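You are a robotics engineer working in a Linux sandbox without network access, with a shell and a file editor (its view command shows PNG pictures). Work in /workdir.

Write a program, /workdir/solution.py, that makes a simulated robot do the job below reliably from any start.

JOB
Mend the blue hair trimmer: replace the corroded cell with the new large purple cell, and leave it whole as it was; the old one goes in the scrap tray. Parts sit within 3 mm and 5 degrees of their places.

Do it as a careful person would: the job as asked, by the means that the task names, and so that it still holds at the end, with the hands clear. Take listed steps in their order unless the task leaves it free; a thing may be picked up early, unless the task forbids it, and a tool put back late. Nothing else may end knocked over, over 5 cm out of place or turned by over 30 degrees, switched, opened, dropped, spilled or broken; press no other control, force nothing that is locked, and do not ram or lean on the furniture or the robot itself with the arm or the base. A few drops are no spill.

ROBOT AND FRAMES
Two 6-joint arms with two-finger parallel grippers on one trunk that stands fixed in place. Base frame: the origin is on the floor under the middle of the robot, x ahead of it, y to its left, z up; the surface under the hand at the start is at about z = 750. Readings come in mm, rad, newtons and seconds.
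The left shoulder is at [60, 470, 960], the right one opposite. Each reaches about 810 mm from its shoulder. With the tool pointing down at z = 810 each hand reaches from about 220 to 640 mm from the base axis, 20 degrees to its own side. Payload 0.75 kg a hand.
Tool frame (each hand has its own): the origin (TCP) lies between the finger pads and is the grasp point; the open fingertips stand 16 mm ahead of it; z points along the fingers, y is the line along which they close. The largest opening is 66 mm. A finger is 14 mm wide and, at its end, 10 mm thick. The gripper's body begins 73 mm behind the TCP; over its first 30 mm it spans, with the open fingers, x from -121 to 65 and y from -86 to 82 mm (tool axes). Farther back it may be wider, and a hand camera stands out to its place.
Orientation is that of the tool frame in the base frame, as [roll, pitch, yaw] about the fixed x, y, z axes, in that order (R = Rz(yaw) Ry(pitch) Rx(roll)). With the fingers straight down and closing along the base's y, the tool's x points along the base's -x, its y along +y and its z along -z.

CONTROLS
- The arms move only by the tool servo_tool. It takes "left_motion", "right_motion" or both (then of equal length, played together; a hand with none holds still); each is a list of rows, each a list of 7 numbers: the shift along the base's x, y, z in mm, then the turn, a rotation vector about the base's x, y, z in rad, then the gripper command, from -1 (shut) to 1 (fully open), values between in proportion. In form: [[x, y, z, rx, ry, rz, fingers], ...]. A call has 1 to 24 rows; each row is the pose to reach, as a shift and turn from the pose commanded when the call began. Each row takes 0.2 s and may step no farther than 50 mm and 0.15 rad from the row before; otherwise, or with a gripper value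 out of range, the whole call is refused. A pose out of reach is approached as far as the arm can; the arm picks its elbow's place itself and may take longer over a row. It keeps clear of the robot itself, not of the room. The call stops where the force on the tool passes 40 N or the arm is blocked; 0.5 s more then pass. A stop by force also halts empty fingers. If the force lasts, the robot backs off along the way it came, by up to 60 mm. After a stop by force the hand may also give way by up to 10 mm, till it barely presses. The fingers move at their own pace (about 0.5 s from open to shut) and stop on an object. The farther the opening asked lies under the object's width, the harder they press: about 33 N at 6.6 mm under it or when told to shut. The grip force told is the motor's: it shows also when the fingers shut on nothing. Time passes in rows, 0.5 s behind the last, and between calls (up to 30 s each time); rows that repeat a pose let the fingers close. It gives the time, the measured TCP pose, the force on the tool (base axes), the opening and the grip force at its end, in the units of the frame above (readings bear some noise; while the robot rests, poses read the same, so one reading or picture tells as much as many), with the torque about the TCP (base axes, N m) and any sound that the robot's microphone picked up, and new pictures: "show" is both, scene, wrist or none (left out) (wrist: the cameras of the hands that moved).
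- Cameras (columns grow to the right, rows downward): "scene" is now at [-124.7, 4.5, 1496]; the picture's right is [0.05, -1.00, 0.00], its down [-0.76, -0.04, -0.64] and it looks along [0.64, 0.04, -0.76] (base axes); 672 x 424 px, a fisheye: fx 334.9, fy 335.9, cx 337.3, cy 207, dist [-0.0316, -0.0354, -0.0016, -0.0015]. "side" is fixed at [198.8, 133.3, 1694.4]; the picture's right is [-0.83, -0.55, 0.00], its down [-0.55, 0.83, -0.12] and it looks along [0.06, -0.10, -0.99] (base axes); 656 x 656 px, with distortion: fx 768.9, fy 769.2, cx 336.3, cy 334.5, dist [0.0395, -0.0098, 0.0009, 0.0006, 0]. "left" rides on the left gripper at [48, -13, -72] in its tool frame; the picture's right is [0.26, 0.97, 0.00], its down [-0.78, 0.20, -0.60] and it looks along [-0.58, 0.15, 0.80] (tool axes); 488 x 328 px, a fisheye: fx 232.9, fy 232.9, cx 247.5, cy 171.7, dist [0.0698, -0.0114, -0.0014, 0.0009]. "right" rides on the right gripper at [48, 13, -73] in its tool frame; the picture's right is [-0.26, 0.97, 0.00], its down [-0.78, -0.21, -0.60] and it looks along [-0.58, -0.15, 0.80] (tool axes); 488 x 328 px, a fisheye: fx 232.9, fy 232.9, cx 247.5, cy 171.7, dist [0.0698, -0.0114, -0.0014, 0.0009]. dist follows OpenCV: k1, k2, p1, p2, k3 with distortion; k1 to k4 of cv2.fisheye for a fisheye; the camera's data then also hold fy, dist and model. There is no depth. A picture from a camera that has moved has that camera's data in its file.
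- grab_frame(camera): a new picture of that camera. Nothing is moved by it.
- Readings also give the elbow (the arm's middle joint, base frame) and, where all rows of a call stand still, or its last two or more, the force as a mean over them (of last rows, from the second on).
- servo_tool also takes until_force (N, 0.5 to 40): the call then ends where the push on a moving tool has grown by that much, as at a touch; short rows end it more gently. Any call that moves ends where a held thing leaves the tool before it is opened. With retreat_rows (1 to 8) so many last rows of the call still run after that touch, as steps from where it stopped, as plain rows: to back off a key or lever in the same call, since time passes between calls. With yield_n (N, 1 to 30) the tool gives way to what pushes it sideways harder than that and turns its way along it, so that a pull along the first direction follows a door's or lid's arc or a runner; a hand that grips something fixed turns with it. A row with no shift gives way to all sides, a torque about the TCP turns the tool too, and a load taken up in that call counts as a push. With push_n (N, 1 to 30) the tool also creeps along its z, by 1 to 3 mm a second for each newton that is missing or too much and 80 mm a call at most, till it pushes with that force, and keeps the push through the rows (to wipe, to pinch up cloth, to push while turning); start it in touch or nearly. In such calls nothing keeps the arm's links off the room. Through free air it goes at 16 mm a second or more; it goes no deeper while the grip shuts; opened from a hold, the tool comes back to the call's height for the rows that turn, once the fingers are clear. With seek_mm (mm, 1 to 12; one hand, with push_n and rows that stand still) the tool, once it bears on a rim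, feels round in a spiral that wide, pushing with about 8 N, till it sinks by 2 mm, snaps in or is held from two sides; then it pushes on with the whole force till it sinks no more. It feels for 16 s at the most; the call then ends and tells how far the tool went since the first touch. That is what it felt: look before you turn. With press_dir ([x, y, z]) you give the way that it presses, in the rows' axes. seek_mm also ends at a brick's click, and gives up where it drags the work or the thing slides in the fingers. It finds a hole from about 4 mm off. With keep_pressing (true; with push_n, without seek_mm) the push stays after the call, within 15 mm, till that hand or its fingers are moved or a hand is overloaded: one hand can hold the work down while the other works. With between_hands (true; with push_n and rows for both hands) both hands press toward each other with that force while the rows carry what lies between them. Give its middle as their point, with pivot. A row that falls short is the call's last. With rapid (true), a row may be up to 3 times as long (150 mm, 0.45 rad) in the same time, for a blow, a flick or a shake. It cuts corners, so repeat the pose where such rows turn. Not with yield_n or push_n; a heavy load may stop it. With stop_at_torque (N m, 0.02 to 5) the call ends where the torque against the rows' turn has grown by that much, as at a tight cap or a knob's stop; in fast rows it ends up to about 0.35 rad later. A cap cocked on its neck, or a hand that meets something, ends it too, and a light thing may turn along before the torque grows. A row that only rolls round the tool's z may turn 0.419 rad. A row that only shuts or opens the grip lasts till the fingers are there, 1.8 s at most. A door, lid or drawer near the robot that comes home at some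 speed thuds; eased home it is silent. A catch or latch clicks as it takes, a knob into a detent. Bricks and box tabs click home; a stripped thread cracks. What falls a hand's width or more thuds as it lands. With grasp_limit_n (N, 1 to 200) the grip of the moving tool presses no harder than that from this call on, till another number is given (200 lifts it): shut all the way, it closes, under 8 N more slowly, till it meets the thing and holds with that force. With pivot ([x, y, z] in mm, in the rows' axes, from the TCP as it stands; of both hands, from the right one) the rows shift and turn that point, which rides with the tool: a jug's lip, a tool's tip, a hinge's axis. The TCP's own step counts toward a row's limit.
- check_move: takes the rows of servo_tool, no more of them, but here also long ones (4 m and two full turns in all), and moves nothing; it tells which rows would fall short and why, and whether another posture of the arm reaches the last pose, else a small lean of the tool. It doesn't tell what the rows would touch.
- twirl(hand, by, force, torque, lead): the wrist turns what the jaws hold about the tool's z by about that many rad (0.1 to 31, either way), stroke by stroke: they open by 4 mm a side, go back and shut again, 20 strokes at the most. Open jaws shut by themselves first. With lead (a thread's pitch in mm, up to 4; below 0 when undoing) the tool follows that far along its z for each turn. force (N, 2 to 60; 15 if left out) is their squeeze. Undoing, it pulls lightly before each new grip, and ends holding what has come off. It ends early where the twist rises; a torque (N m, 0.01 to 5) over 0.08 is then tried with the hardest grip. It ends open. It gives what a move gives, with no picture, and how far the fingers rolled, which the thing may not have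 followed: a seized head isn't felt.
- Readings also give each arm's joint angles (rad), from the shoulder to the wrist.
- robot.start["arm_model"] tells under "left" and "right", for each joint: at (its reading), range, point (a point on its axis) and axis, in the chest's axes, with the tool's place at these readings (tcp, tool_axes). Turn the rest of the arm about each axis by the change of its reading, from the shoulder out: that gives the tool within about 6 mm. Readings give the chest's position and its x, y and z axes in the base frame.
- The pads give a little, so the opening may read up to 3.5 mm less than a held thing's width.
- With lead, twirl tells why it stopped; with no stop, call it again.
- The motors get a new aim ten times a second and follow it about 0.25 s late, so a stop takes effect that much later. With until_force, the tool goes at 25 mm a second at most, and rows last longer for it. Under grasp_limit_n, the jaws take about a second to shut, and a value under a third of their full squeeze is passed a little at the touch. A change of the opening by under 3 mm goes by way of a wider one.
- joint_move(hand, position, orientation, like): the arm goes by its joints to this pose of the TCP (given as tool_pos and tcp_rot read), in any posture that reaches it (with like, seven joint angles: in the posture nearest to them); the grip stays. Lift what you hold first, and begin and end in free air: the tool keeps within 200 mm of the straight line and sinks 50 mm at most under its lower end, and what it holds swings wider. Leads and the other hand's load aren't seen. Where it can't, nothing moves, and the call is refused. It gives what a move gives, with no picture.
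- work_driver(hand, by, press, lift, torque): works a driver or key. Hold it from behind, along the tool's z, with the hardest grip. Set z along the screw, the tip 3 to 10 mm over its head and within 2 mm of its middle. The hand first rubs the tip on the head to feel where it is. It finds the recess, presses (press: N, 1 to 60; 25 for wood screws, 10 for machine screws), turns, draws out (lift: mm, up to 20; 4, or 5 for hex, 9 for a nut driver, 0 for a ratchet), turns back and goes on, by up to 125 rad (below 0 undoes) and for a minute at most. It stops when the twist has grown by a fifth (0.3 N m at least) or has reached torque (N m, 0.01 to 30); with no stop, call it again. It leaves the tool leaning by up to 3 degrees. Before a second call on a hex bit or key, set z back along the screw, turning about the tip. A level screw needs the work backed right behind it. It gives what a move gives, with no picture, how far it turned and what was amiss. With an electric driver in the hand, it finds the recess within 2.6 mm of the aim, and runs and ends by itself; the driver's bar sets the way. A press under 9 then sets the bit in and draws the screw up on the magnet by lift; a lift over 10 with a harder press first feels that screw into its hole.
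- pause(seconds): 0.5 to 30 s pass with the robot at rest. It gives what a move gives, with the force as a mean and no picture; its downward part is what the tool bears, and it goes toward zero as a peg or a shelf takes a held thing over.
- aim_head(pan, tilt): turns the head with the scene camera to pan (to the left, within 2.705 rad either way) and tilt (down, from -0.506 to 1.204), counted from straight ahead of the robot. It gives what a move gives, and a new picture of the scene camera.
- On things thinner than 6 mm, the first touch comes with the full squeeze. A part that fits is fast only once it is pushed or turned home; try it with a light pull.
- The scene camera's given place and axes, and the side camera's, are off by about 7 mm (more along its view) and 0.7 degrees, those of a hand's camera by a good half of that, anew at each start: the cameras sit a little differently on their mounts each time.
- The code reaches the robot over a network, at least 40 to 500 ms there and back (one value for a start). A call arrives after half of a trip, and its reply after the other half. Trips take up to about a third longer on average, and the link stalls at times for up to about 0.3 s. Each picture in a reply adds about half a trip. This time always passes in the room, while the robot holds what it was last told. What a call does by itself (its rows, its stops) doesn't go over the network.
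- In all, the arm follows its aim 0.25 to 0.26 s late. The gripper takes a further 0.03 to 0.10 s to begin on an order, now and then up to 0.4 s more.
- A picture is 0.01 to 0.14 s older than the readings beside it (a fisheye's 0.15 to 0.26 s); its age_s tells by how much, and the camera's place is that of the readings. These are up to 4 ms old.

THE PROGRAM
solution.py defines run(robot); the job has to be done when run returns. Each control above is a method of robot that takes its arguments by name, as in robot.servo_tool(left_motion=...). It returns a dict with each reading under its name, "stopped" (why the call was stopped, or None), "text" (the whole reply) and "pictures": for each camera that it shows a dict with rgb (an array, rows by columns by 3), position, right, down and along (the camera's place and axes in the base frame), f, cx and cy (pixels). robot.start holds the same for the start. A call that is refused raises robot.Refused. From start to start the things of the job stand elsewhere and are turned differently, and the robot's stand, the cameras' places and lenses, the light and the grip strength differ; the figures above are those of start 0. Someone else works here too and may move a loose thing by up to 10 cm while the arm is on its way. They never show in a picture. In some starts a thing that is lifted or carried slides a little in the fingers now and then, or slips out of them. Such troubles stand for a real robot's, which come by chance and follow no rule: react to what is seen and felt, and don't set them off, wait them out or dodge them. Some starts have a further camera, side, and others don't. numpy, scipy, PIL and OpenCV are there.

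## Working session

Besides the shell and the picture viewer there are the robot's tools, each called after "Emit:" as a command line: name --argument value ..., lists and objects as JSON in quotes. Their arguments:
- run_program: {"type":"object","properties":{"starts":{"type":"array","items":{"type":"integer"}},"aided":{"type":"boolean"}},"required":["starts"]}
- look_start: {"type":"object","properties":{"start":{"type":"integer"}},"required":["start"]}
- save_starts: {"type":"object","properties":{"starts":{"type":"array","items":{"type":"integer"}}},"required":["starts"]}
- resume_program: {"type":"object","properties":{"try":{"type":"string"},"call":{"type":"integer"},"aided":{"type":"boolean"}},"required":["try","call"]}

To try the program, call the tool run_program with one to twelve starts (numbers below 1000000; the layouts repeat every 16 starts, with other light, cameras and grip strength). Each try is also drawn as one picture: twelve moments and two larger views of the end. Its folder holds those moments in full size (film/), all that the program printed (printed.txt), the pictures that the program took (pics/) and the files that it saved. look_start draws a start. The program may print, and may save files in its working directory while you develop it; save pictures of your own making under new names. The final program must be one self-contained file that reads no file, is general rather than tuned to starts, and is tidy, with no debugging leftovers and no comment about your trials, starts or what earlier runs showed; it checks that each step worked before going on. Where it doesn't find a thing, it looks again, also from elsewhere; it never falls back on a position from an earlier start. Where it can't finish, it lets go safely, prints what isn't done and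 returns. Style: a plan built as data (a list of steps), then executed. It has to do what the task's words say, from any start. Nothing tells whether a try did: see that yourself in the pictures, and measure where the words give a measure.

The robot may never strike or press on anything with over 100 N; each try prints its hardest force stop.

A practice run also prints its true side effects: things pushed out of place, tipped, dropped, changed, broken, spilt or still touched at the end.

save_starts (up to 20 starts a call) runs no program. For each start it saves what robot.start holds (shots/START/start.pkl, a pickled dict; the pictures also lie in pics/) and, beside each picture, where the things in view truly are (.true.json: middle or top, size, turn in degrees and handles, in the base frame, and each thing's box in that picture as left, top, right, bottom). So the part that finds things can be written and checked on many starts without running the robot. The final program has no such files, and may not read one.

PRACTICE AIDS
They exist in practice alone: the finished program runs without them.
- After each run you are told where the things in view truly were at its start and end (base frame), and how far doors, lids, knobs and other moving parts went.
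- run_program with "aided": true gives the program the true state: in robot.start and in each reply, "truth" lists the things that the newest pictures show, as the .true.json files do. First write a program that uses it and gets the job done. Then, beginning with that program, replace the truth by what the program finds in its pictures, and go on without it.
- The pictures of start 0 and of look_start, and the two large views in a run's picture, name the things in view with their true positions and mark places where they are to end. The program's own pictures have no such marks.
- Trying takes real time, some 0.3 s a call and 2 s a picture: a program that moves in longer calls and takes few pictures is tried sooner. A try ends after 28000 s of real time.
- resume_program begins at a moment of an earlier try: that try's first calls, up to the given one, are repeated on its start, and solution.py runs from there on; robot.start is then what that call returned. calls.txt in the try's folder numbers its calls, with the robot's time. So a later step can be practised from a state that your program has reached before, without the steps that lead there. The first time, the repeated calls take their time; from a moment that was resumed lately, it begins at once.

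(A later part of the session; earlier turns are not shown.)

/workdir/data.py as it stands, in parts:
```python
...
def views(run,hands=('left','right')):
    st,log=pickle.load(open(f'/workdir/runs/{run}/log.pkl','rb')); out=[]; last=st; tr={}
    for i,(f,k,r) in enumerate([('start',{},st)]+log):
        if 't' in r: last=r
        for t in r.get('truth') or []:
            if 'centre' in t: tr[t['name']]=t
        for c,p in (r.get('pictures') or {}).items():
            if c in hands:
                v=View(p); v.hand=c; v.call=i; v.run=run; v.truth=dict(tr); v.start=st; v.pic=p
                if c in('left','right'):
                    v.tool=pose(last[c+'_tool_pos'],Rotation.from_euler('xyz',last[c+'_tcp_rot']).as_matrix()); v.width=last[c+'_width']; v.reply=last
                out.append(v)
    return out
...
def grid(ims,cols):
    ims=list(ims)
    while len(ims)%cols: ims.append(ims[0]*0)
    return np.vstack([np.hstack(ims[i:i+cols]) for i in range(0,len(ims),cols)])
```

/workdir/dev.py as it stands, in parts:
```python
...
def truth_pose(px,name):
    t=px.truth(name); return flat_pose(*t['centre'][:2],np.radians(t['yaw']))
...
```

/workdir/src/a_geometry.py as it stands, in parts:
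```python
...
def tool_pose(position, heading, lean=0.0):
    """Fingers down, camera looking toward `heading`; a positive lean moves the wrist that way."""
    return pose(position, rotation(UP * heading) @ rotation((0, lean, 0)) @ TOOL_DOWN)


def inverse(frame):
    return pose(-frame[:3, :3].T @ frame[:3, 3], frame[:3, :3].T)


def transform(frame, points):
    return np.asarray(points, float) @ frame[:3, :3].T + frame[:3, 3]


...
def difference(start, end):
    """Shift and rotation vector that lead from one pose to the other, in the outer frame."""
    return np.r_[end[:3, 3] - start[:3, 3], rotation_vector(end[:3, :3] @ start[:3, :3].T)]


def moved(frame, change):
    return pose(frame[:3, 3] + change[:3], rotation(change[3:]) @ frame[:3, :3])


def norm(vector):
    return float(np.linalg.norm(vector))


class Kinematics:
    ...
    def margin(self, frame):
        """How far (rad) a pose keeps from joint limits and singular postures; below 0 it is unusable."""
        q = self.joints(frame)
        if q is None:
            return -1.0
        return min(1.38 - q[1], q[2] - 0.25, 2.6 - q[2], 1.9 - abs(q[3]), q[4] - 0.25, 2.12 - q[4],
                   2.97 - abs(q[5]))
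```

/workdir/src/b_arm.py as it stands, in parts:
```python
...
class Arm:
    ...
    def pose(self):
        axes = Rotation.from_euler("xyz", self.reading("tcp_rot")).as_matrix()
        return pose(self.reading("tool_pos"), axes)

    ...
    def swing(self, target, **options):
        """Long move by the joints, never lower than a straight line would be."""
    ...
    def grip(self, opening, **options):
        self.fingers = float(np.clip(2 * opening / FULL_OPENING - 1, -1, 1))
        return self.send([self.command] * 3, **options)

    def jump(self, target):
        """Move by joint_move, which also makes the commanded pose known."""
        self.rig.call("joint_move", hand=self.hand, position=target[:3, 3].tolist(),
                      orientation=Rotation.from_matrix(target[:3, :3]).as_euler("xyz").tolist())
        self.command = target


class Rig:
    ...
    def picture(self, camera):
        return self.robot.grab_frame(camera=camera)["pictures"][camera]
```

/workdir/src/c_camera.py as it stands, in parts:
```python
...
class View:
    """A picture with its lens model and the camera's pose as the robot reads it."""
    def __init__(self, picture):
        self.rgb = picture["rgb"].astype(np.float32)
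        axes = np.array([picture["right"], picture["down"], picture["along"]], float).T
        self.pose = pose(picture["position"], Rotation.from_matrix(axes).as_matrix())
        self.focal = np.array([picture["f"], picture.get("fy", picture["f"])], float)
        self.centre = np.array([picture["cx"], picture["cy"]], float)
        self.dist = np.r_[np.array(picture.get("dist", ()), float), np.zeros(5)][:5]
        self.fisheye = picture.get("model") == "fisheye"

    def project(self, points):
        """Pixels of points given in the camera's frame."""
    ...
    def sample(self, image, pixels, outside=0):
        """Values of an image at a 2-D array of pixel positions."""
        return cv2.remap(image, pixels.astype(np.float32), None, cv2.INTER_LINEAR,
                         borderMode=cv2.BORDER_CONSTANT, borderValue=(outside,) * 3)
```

View /workdir/v/m.png

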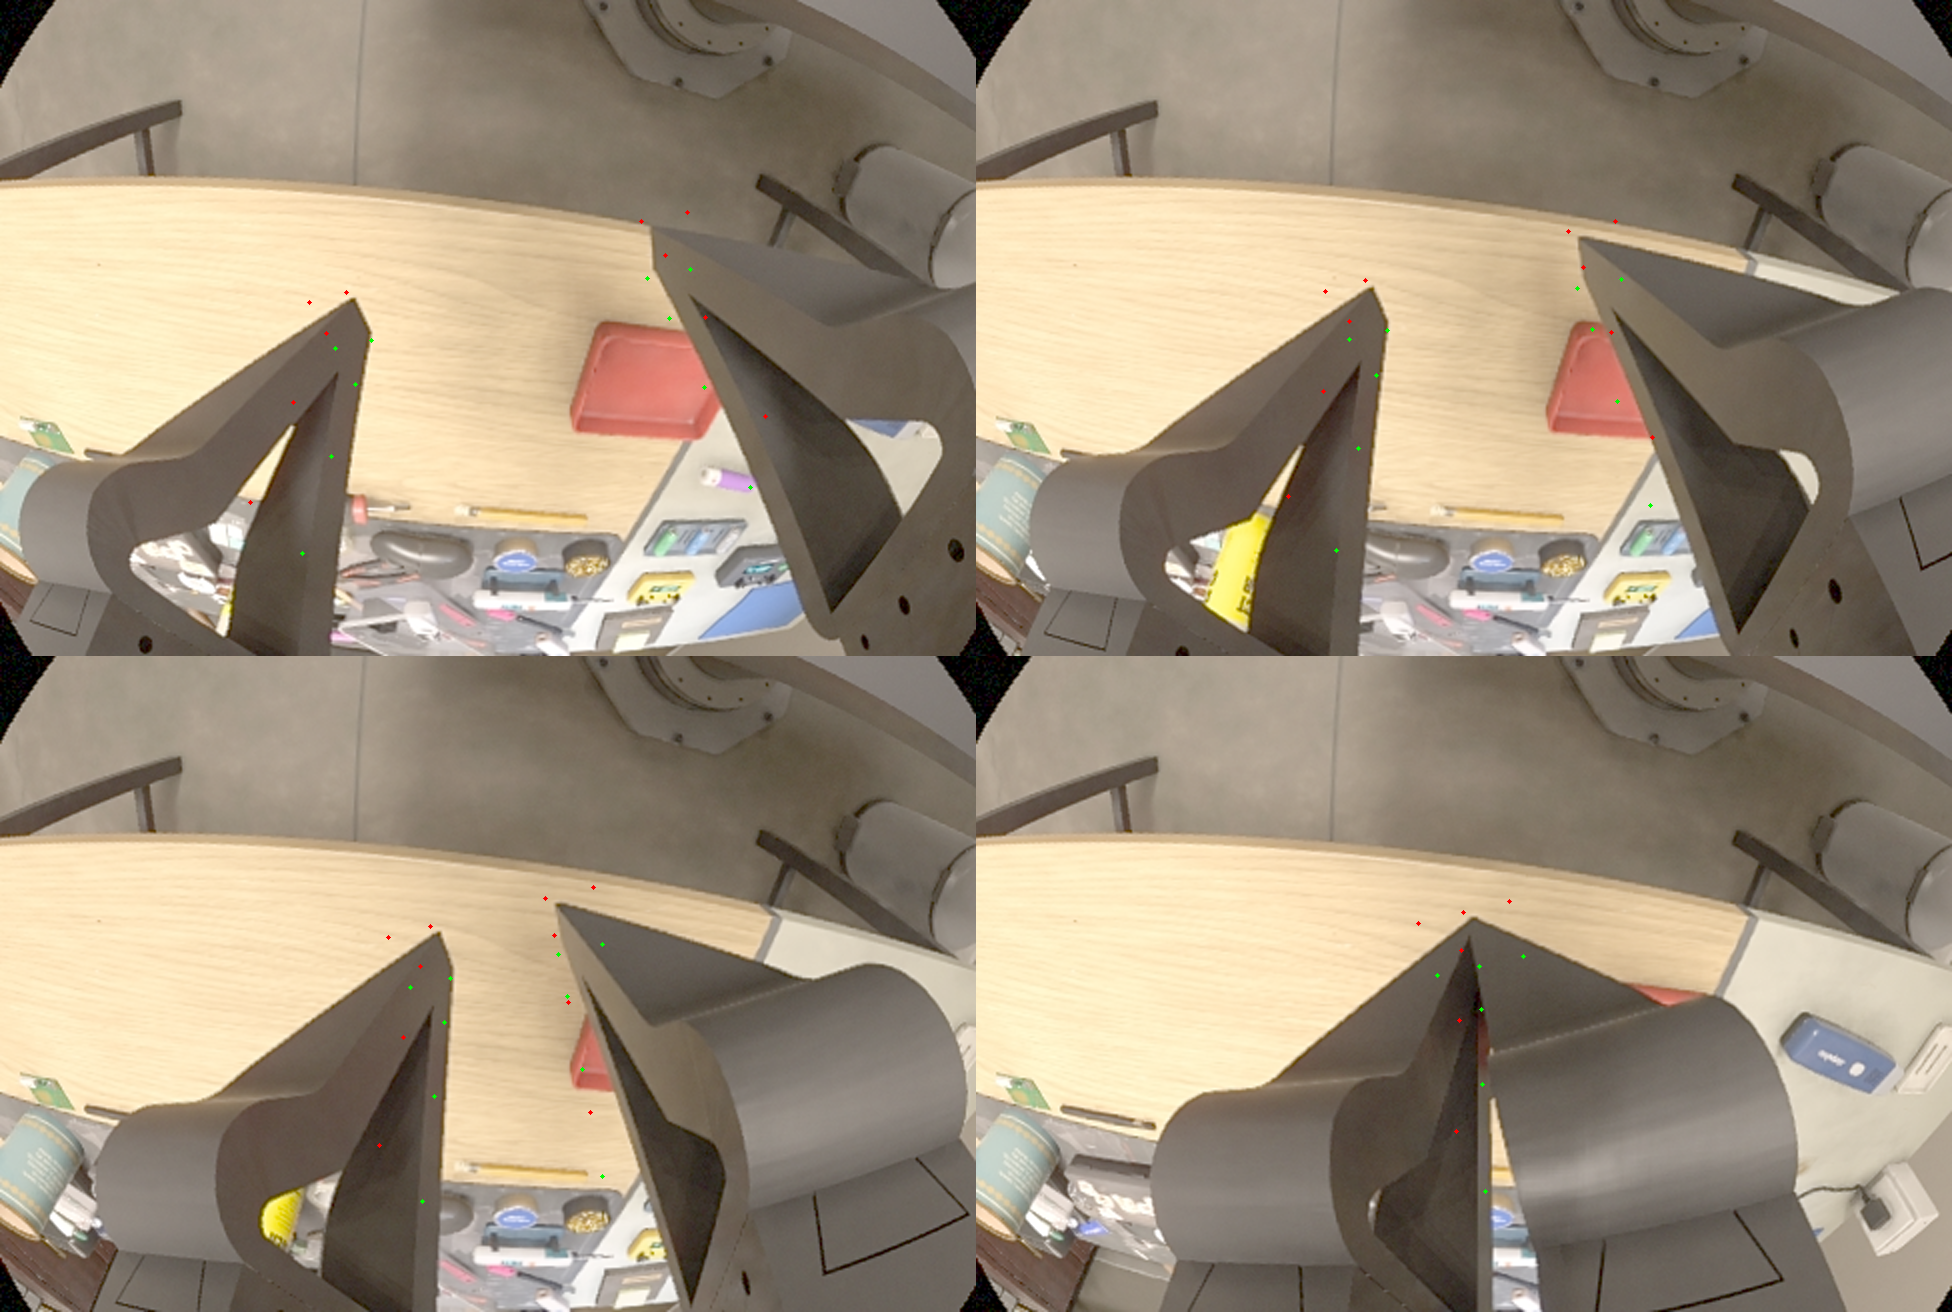

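```bash
cd /workdir && cat > src/d_fit.py <<'E'


# ---------------------------------------------------------------- fitting shapes to pictures

def unit(vectors):
    return vectors / (np.linalg.norm(vectors, axis=-1, keepdims=True) + 1e-12)


def densify(line, spacing=1.0):
    along = np.r_[0, np.cumsum(np.linalg.norm(np.diff(line[:, :3], axis=0), axis=1))]
    places = np.linspace(0, along[-1], int(along[-1] / spacing) + 2)
    return np.stack([np.interp(places, along, column) for column in line.T], 1)


class Solid:
    """A convex part. Its outline is an edge, across which the colour changes by `tint` going in."""

    def __init__(self, points, tint=None, behind=()):
        self.points, self.tint, self.behind = np.asarray(points, float), tint, behind

    def curve(self, seen):
        rays = unit(transform(seen, self.points))
        axis = unit(unit(rays.min(0) + rays.max(0)) + unit(rays.mean(0)))
        side = unit(np.cross(axis, (0.3, 0.9, -0.3)))
        flat = rays @ np.stack([side, np.cross(axis, side)], 1) / np.maximum(rays @ axis, 0.02)[:, None]
        order = cv2.convexHull(flat.astype(np.float32), returnPoints=False)[:, 0]
        points = densify(self.points[np.r_[order, order[0]]])
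        return points, np.ones(len(points), bool)

    def mask(self, view, seen):
        image = np.zeros(view.rgb.shape[:2], np.uint8)
        pixels = view.project(transform(seen, self.curve(seen)[0]))
        return cv2.fillPoly(image, [np.round(pixels).astype(np.int32)], 1)


class Seam:
    """A line on a surface; seen from outside, the colour to its right differs by `tint`."""

    def __init__(self, points, normals, tint, behind=()):
        line = densify(np.hstack([points, np.broadcast_to(normals, np.shape(points))]))
        self.points, self.normals, self.tint, self.behind = line[:, :3], unit(line[:, 3:]), tint, behind

    def curve(self, seen):
        toward_camera = unit(inverse(seen)[:3, 3] - self.points)
        return self.points, (toward_camera * self.normals).sum(1) > 0.25


def edge_points(view, features, seen, hidden):
    """Points about 4 pixels apart on the visible edges: 3-D places, image normals, tints."""
    height, width = hidden.shape
    found = []
    for feature in features:
        points, visible = feature.curve(seen)
        pixels = view.project(transform(seen, points))
        steps = np.gradient(pixels, axis=0)
        along = np.cumsum(np.linalg.norm(steps, axis=1))
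        visible = visible & (np.diff(along // 4, prepend=0) > 0)
        blocked = hidden
        for solid in feature.behind:
            blocked = blocked | cv2.dilate(solid.mask(view, seen), np.ones((3, 3)))
        column, row = np.round(pixels).astype(int).T
        visible &= (column > 2) & (column < width - 3) & (row > 2) & (row < height - 3)
        visible[visible] = blocked[row[visible], column[visible]] == 0
        normals = unit(steps[visible]) @ np.array([[0, 1], [-1, 0]])
        tints = np.tile(feature.tint if feature.tint is not None else (0, 0, 0), (visible.sum(), 1))
        found.append(np.hstack([points[visible], normals, tints]))
    found = np.vstack(found)
    return found[:, :3], found[:, 3:5], found[:, 5:]


def match_edges(view, pixels, normals, tints, reach):
    """How far along each normal the best edge lies, and how much it counts (0 to 1)."""
    offsets = np.arange(-reach - 1.5, reach + 1.51, 0.5)
    tangents = normals[:, ::-1] * (1, -1)
    lines = pixels[:, None] + offsets[None, :, None] * normals[:, None]
    colours = sum(view.sample(view.tone, lines + side * tangents[:, None]) for side in (-1.3, 0, 1.3)) / 3
    change = colours[:, 4:] - colours[:, :-4]
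    offsets = offsets[2:-2]
    strength = np.where(tints.any(1)[:, None], np.einsum("nkc,nc->nk", change, tints),
                        np.linalg.norm(change, axis=2) / 1.7)
    before, middle, after = strength[:, :-2], strength[:, 1:-1], strength[:, 2:]
    peaks = (middle > before) & (middle >= after) & (middle > 0)
    merit = peaks * np.sqrt(np.abs(middle)) * np.exp(-0.5 * (offsets[1:-1] / (0.7 * reach)) ** 2)
    rows, best = np.arange(len(pixels)), merit.argmax(1)
    before, middle, after = before[rows, best], middle[rows, best], after[rows, best]
    fraction = 0.5 * (before - after) / np.minimum(before - 2 * middle + after, -1e-6)
    weights = peaks[rows, best] * np.clip((middle - 0.25) / 0.9, 0, 1)
    return offsets[1:-1][best] + 0.5 * np.clip(fraction, -1, 1), weights


def fit(view, features, guess, spread, hidden, reaches=(14, 10, 7, 5, 3, 3, 2.5)):
    """Refine a thing's pose in the camera's frame.

    `spread` is how uncertain the guess is: three shifts and three turns in the thing's own axes.
    Returns the pose, the share of its edges that were found, and their number.
    """
    seen, share, count = guess, 0.0, 0
    stiffness = np.diag(1 / np.asarray(spread, float) ** 2)
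    for reach in reaches:
        points, normals, tints = edge_points(view, features, seen, hidden)
        if len(points) < 10:
            return guess, 0.0, 0
        pixels = view.project(transform(seen, points))
        offsets, weights = match_edges(view, pixels, normals, tints, reach)
        slopes = np.stack([((view.project(transform(seen, points + 0.1 * axis)) - pixels) * normals).sum(1)
                           for axis in np.eye(3)], 1) / 0.1
        jacobian = np.hstack([slopes, np.cross(points, slopes)])
        pull = difference(np.eye(4), inverse(seen) @ guess)
        step = np.zeros(6)
        for scale in np.array([0.6, 0.4, 0.3, 0.25, 0.25]) * reach:
            misses = offsets - jacobian @ step
            trust = weights / (1 + (misses / scale) ** 2) ** 2 / max(1.0, scale) ** 2
            step = np.linalg.solve(jacobian.T * trust @ jacobian + stiffness,
                                   jacobian.T * trust @ offsets + stiffness @ pull)
        seen = seen @ moved(np.eye(4), step)
        good = (weights > 0.2) & (np.abs(offsets - jacobian @ step) < 1.2)
        share, count = float(good.mean()), int(good.sum())
    return seen, share, count
E
python - <<'E'
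import re
s=open('/workdir/src/c_camera.py').read()
s=s.replace('''        axes = np.array([picture["right"]''','''        self.tone = np.sqrt(self.rgb + 4)
        axes = np.array([picture["right"]''')
open('/workdir/src/c_camera.py','w').write(s)
E
cat > cal.py <<'E'
from data import *
from scipy.spatial import cKDTree
def overlay(v,feats,seen,hidden=None,s=2,im=None,gamma=0.6):
    if hidden is None: hidden=np.zeros(v.rgb.shape[:2],np.uint8)
    if im is None: im=cv2.resize((255*(v.rgb/255)**gamma).astype(np.uint8),None,fx=s,fy=s,interpolation=cv2.INTER_CUBIC)
    P,N,T=edge_points(v,feats,seen,hidden)
    if len(P)==0: return im
    px=v.project(transform(seen,P)); o,w=match_edges(v,px,N,T,2.5)
    for p,oo,ww in zip(px,o,w):
        q=np.round(((p+.5)*s-.5)).astype(int); im[max(q[1],0):q[1]+2,max(q[0],0):q[0]+2]=(0,255,0) if ww>.2 and abs(oo)<1.2 else (255,0,0)
    return im
def show(ims,cols,name='m.png'): cv2.imwrite('/workdir/v/'+name,grid(ims,cols)[...,::-1])
def calibrate(build,par,free,items,iters=6,reach=3,parsd=3.0,verbose=True):
    """items: dicts v, seen, guess, spread, hidden, arg.  build(par,arg)->features"""
    par=dict(par); par0=dict(par)
    for it in range(iters):
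        H=np.diag([1/parsd**2]*len(free)); g=np.array([(par0[k]-par[k])/parsd**2 for k in free]); tot=[]; cache={}
        def B(k,arg):
            key=(k,arg)
            if key not in cache: cache[key]=build({**par,**({k:par[k]+0.15} if k else {})},arg)
            return cache[key]
        for I in items:
            v=I['v']; F=B(None,I.get('arg')); seen=I['seen']; Js=[];Jp=[];R=[];W=[]
            for fi,f in enumerate(F):
                P,N,T=edge_points(v,[f],seen,I['hidden'])
                if len(P)<2: continue
                px=v.project(transform(seen,P)); o,w=match_edges(v,px,N,T,reach)
                sl=np.stack([((v.project(transform(seen,P+0.1*a))-px)*N).sum(1) for a in np.eye(3)],1)/0.1
                Jp.append(np.hstack([sl,np.cross(P,sl)])); R.append(o); W.append(w/(1+(o/(0.3*reach))**2)**2)
                def dist(f2):
                    c=v.project(transform(seen,f2.curve(seen)[0])); t=unit(np.gradient(c,axis=0))@np.array([[0,1],[-1,0]]); j=cKDTree(c).query(px)[1]
                    return ((c[j]-px)*t[j]).sum(1)
                d0=dist(f); J=np.zeros((len(P),len(free)))
                for ki,k in enumerate(free):
                    f2=B(k,I.get('arg'))[fi]
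                    if f2.points.shape!=f.points.shape or not np.allclose(f2.points,f.points): J[:,ki]=np.clip((dist(f2)-d0)/0.15,-8,8)
                Js.append(J)
            if not R: I['S']=None; continue
            Js=np.vstack(Js);Jp=np.vstack(Jp);R=np.concatenate(R);W=np.concatenate(W)
            K=np.diag(1/np.array(I['spread'],float)**2); A=Jp.T*W@Jp+K; Bm=Jp.T*W@Js; b=Jp.T*W@R+K@difference(np.eye(4),inverse(seen)@I['guess'])
            Ai=np.linalg.inv(A); H+=Js.T*W@Js-Bm.T@Ai@Bm; g+=Js.T*W@R-Bm.T@Ai@b; I['S']=(Ai,Bm,b); tot.append((np.sum(W*R*R),W.sum(),len(W)))
        d=np.linalg.solve(H,g); sd=np.sqrt(np.diag(np.linalg.inv(H)))
        for k,x in zip(free,d): par[k]+=x
        for I in items:
            if I['S']: Ai,Bm,b=I['S']; I['seen']=I['seen']@moved(np.eye(4),Ai@(b-Bm@d))
        t=np.sum(tot,0)
        if verbose and it in(0,iters-1): print(it,'rms %.3f  wsum %.3f'%(np.sqrt(t[0]/t[1]),t[1]/t[2]),'step',np.abs(d).max().round(2))
    if verbose: print(' '.join(f'{k}={par[k]:.2f}({s:.2f})' for k,s in zip(free,sd)))
    return par
def startviews(i,hands=('left','right')):
    st=pickle.load(open(f'/workdir/shots/{i}/start.pkl','rb')); out=[]
    for c in hands:
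        if c not in st['pictures']: continue
        v=View(st['pictures'][c]); v.hand=c; v.run=i; v.call=0; v.start=st
        if c in('left','right'):
            v.tool=pose(st[c+'_tool_pos'],Rotation.from_euler('xyz',st[c+'_tcp_rot']).as_matrix()); v.width=st[c+'_width']
        out.append(v)
    return out
E
cat > t2.py <<'E'
from cal import *
DARK=(-1/3,)*3
def build(p,w):
    F=[]
    for s in(1,-1):
        A=(p['a'],s*(w/2+p['g']),p['zt']); B=(-p['a'],s*(w/2+p['g']),p['zt']); D=(-p['b'],s*(w/2+p['g']),-35); E=(p['c'],s*(w/2+p['t']),-15)
        for seg in ([E,A],[A,B],[B,D]):
            if w<5 and seg[0]!=E: continue
            seg=np.array(seg); d=unit(seg[1]-seg[0]); seg=np.array([seg[0]+d*1.2,seg[1]-d*1.2])
            F.append(Seam(seg if s<0 else seg[::-1],(0.5,0,-0.85),DARK))
    return F
par=dict(a=5,g=0,zt=16,b=17,c=11,t=15)
vs=[v for i in range(16) for v in startviews(i)]
for r in('011_start14','011_start3'):
    x=views(r); vs+=[v for v in x if v.width<60 and v.width>5]
items=[]
for v in vs:
    g=inverse(v.pose)@v.tool; items.append(dict(v=v,guess=g,seen=g,spread=[2.5,2.5,2.5,.004,.004,.004],hidden=np.zeros(v.rgb.shape[:2],np.uint8),arg=round(v.width,1)))
for rep in range(2):
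    for I in items: I['seen'],I['sh'],n=fit(I['v'],build(par,I['arg']),I['guess'],I['spread'],I['hidden'])
    par=calibrate(build,par,list(par),items,iters=5,reach=4 if rep==0 else 3,parsd=5)
E=np.array([difference(inverse(I['guess']),inverse(I['seen'])) for I in items])
for I,e in zip(items,E): print(I['v'].run,I['v'].hand,I['arg'],e[:3],np.degrees(e[3:]),round(I['sh'],2))
print(E[:32].mean(0),E[:32].std(0))
show([overlay(I['v'],build(par,I['arg']),I['seen'])[150:550,200:800] for I in items[::4]],4)
E
python t2.py
```

```text
0 rms 0.487  wsum 0.412 step 1.58
4 rms 0.436  wsum 0.466 step 0.16
a=5.16(0.06) g=0.94(0.18) zt=18.74(0.70) b=16.07(0.20) c=12.06(0.26) t=15.41(0.70)
0 rms 0.334  wsum 0.458 step 1.74
4 rms 0.326  wsum 0.466 step 0.06
a=5.28(0.06) g=1.91(0.19) zt=20.90(0.71) b=16.82(0.20) c=12.75(0.26) t=16.85(0.71)
0 left 65.9 [ 3.7 -3.   2.2] [0. 0. 0.] 0.49
0 right 65.8 [-2.   2.4  5.4] [-0.2 -0.2  0. ] 0.79
1 left 66.2 [-3.4 -0.2  0.1] [ 0.2 -0.1 -0.1] 0.46
1 right 65.9 [ 1.8 -0.  -0.2] [-0.1  0.   0. ] 0.2
2 left 66.2 [-1.1  0.8 -1. ] [ 0.1 -0.  -0. ] 0.29
2 right 66.1 [-1.3 -3.4  4.2] [0.  0.1 0.1] 0.82
3 left 66.1 [ 0.5 -2.1  0.8] [ 0.2  0.1 -0. ] 0.64
3 right 66.1 [-1.8 -1.3  3.6] [-0.1 -0.   0.1] 0.76
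4 left 65.9 [0.6 1.3 0.4] [-0.   0.   0.1] 0.66
4 right 66.1 [1.1 0.7 1.2] [-0.1  0.   0. ] 0.77
5 left 66.3 [1.2 2.3 0.9] [ 0.1 -0.   0.1] 0.64
5 right 65.9 [-2.5  1.6 -2.9] [-0.1 -0.1 -0. ] 0.36
6 left 66.0 [-4.1 -2.4  0.4] [ 0.2 -0.2 -0.1] 0.65
6 right 66.1 [-3.8 -0.7  5.8] [-0.2 -0.   0. ] 0.78
7 left 65.9 [-0.   0.5 -0.2] [ 0. -0. -0.] 0.12
7 right 65.8 [-3.1 -0.  -1.7] [ 0. -0. -0.] 0.1
8 left 66.1 [-0.6  0.1 -4.5] [ 0.1 -0.1 -0. ] 0.38
8 right 65.9 [-4.6  0.2  0.1] [-0.  -0.1 -0.3] 0.78
9 left 66.2 [-1.8 -3.1 -2.2] [ 0.  -0.1  0.3] 0.67
9 right 65.9 [-0.7 -1.2  0.8] [-0.1  0.1  0.1] 0.8
10 left 66.0 [-3.3  0.9 -0.7] [ 0.2 -0.2 -0.1] 0.76
10 right 65.9 [ 1.6 -0.8 -2. ] [ 0.   0.1 -0. ] 0.78
11 left 66.1 [-3.3  3.5 -2.4] [ 0.1 -0.  -0. ] 0.55
11 right 66.0 [-5.4 -0.8 -0.4] [-0.1 -0.1 -0.1] 0.81
12 left 66.2 [-1.6  0.9 -0.1] [ 0.  -0.   0.1] 0.44
12 right 66.3 [0.2 4.4 0.6] [-0.2 -0.1 -0.2] 0.76
13 left 65.8 [ 0.4  0.5 -4.1] [-0.1 -0.   0.2] 0.74
13 right 66.0 [-2.4  3.5  0.4] [ 0.1 -0.  -0.3] 0.51
14 left 65.6 [-1.9  2.  -5.2] [-0.  0.  0.] 0.39
14 right 65.9 [ 1.5 -1.6  1.3] [-0.   0.1  0. ] 0.8
15 left 65.9 [-1.5 -1.2 -1.3] [ 0.  -0.   0.2] 0.56
15 right 65.7 [ 0.9  1.9 -1.5] [ 0.1  0.1 -0.1] 0.79
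011_start14 left 44.8 [-1.  -3.4  0.6] [-0.2  0.1  0. ] 0.26
011_start14 left 24.9 [ 0.7 -2.2  0.7] [-0.1  0.   0. ] 0.17
011_start14 right 44.8 [ 1.  -1.1  1.6] [0.1 0.2 0.1] 0.72
011_start14 right 25.2 [ 3.2 -0.9 -3.3] [0.  0.1 0. ] 0.54
011_start3 left 44.8 [ 0.4 -2.5  1.4] [ 0.1  0.1 -0. ] 0.24
011_start3 left 24.9 [ 2.  -1.9 -1.5] [ 0.1  0.  -0. ] 0.36
011_start3 right 45.0 [-1.1 -0.3  2.2] [0.  0.1 0.3] 0.73
011_start3 right 24.8 [ 0.2 -0.6 -0.5] [-0.1  0.   0.1] 0.54
[-1.1  0.2 -0.1  0.  -0.   0. ] [2.1 1.9 2.5 0.  0.  0. ]
```

View /workdir/v/m.png

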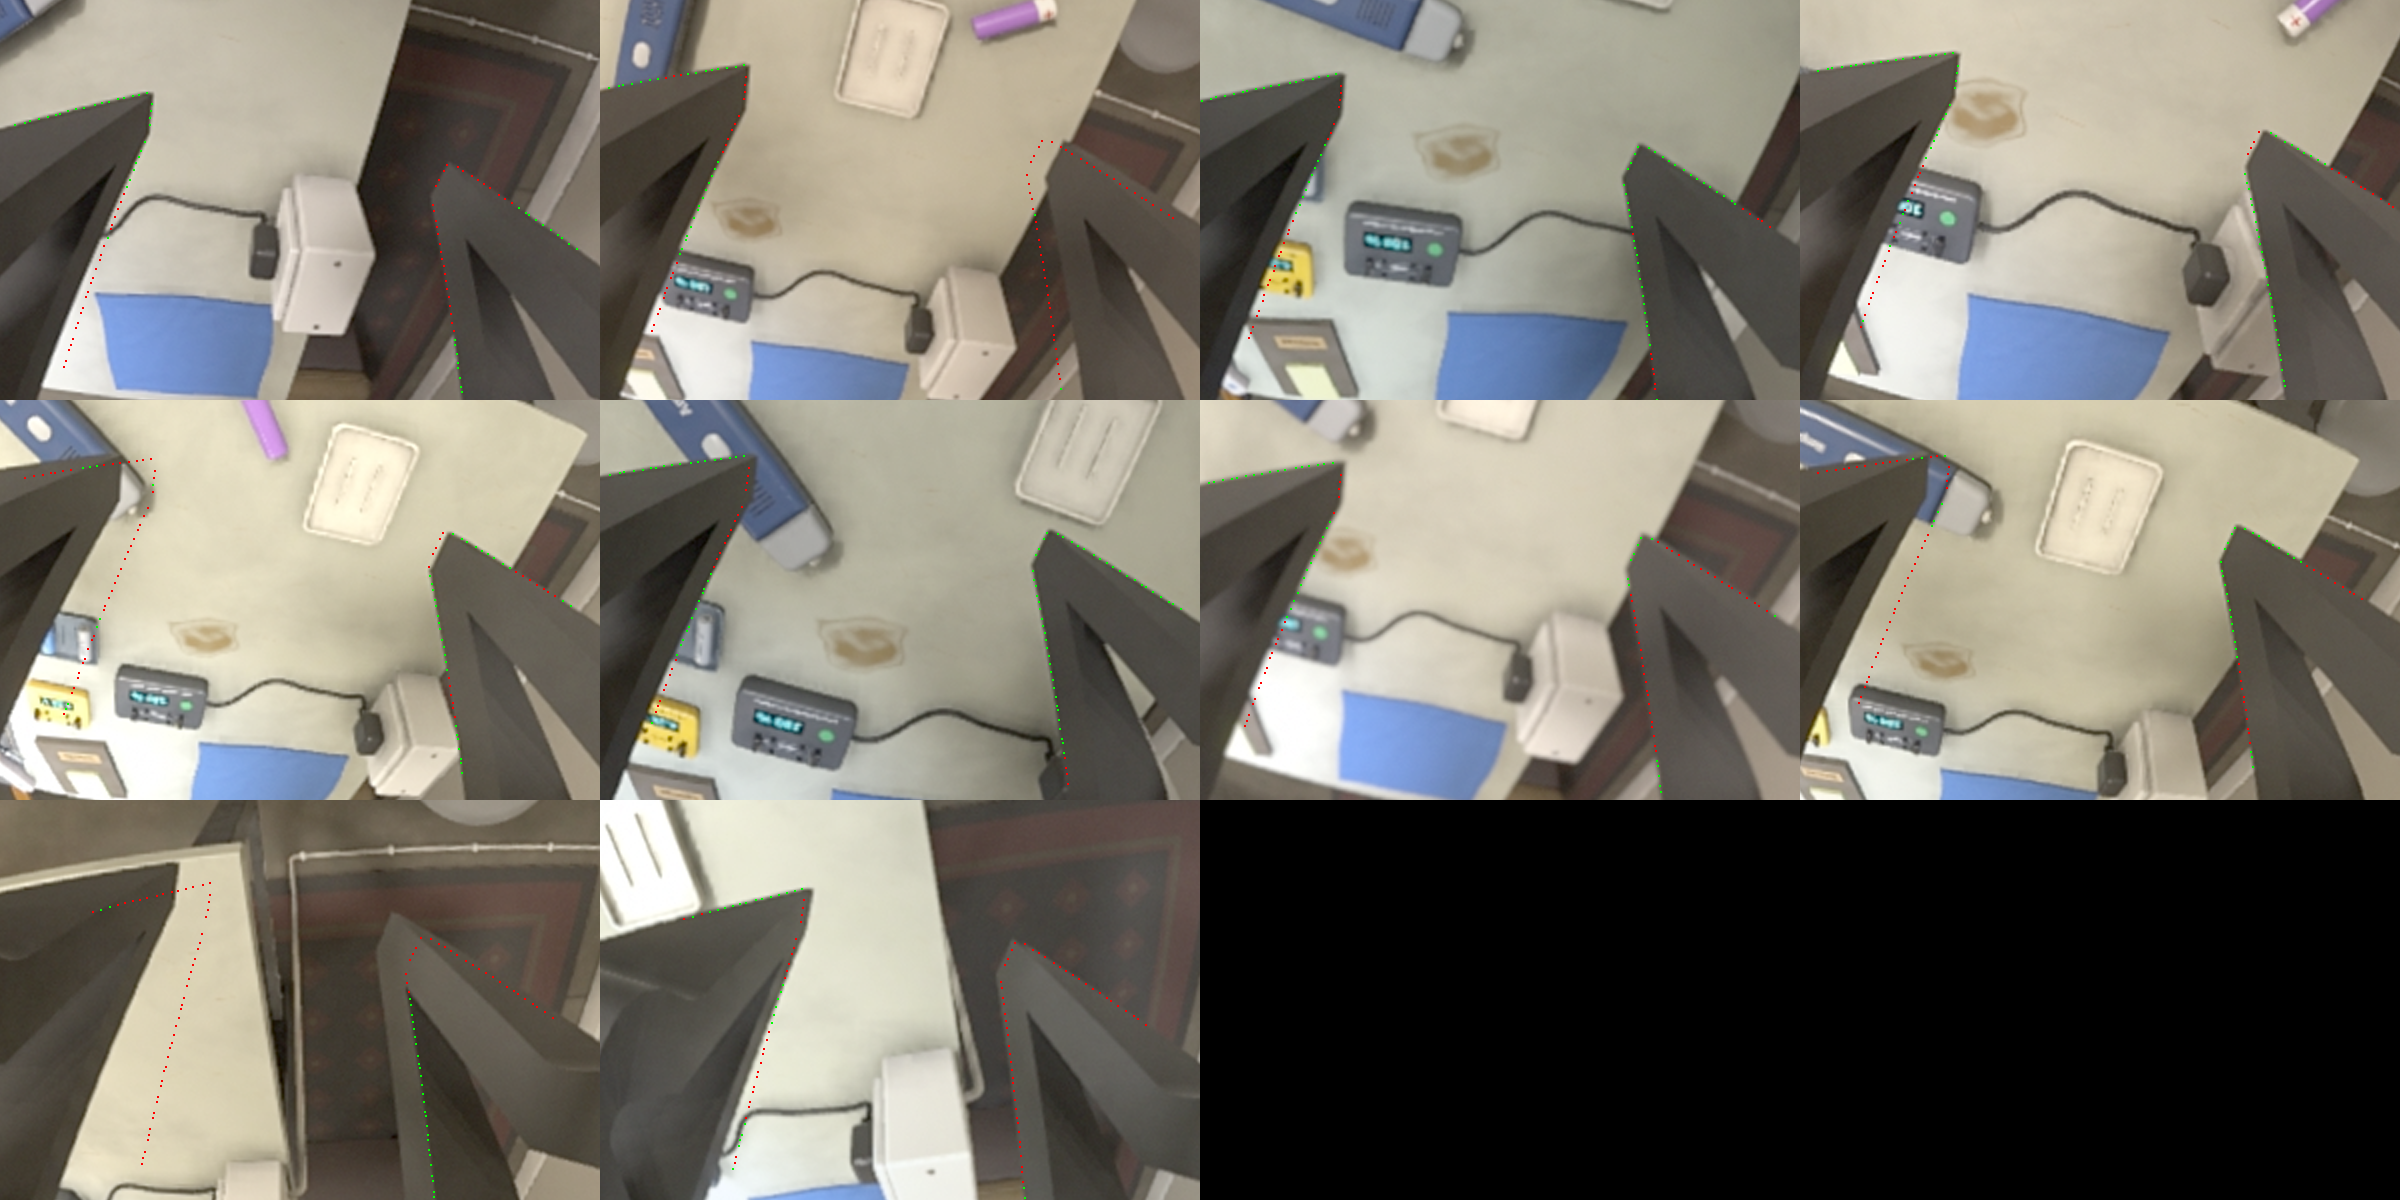

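```bash
cd /workdir && cat > solution.py <<'E'
import sys; sys.path.insert(0,'/workdir')
from dev import *
@harness
def run(px):
    rig=Rig(px)
    T=truth_pose(px,'large trimmer shell')
    park={'left':tool_pose((280,380,950),-0.4),'right':tool_pose((280,-380,950),0.4)}
    for a in (rig.left,rig.right): a.jump(park[a.hand])
    for a in (rig.left,rig.right):
        spot={'left':tool_pose((330,300,850),math.pi*0.85,0.35),'right':tool_pose((330,-300,850),-math.pi*0.6,0.35)}[a.hand]
        if a.kinematics.margin(spot)<0: print('margin',a.kinematics.margin(spot))
        a.swing(spot,rest=2,show='wrist')
        for w in (40,15,66):
            a.grip(w,show='wrist')
        n=0
        for hd,ln,x in ((0,0,0),(0,0.3,0),(math.pi,0,0),(0,-0.4,0),(math.pi,0.3,0),(1.57,0,0),(-1.57,0,0),(1.57,0.4,0),(-1.57,0.4,0)):
            P=T@tool_pose((x,0,95),hd,ln)
            if a.kinematics.margin(P)>0.05 and n<3: a.swing(P,rest=2,show='wrist'); n+=1
        a.swing(park[a.hand])
E
```

```text
(no output)
```

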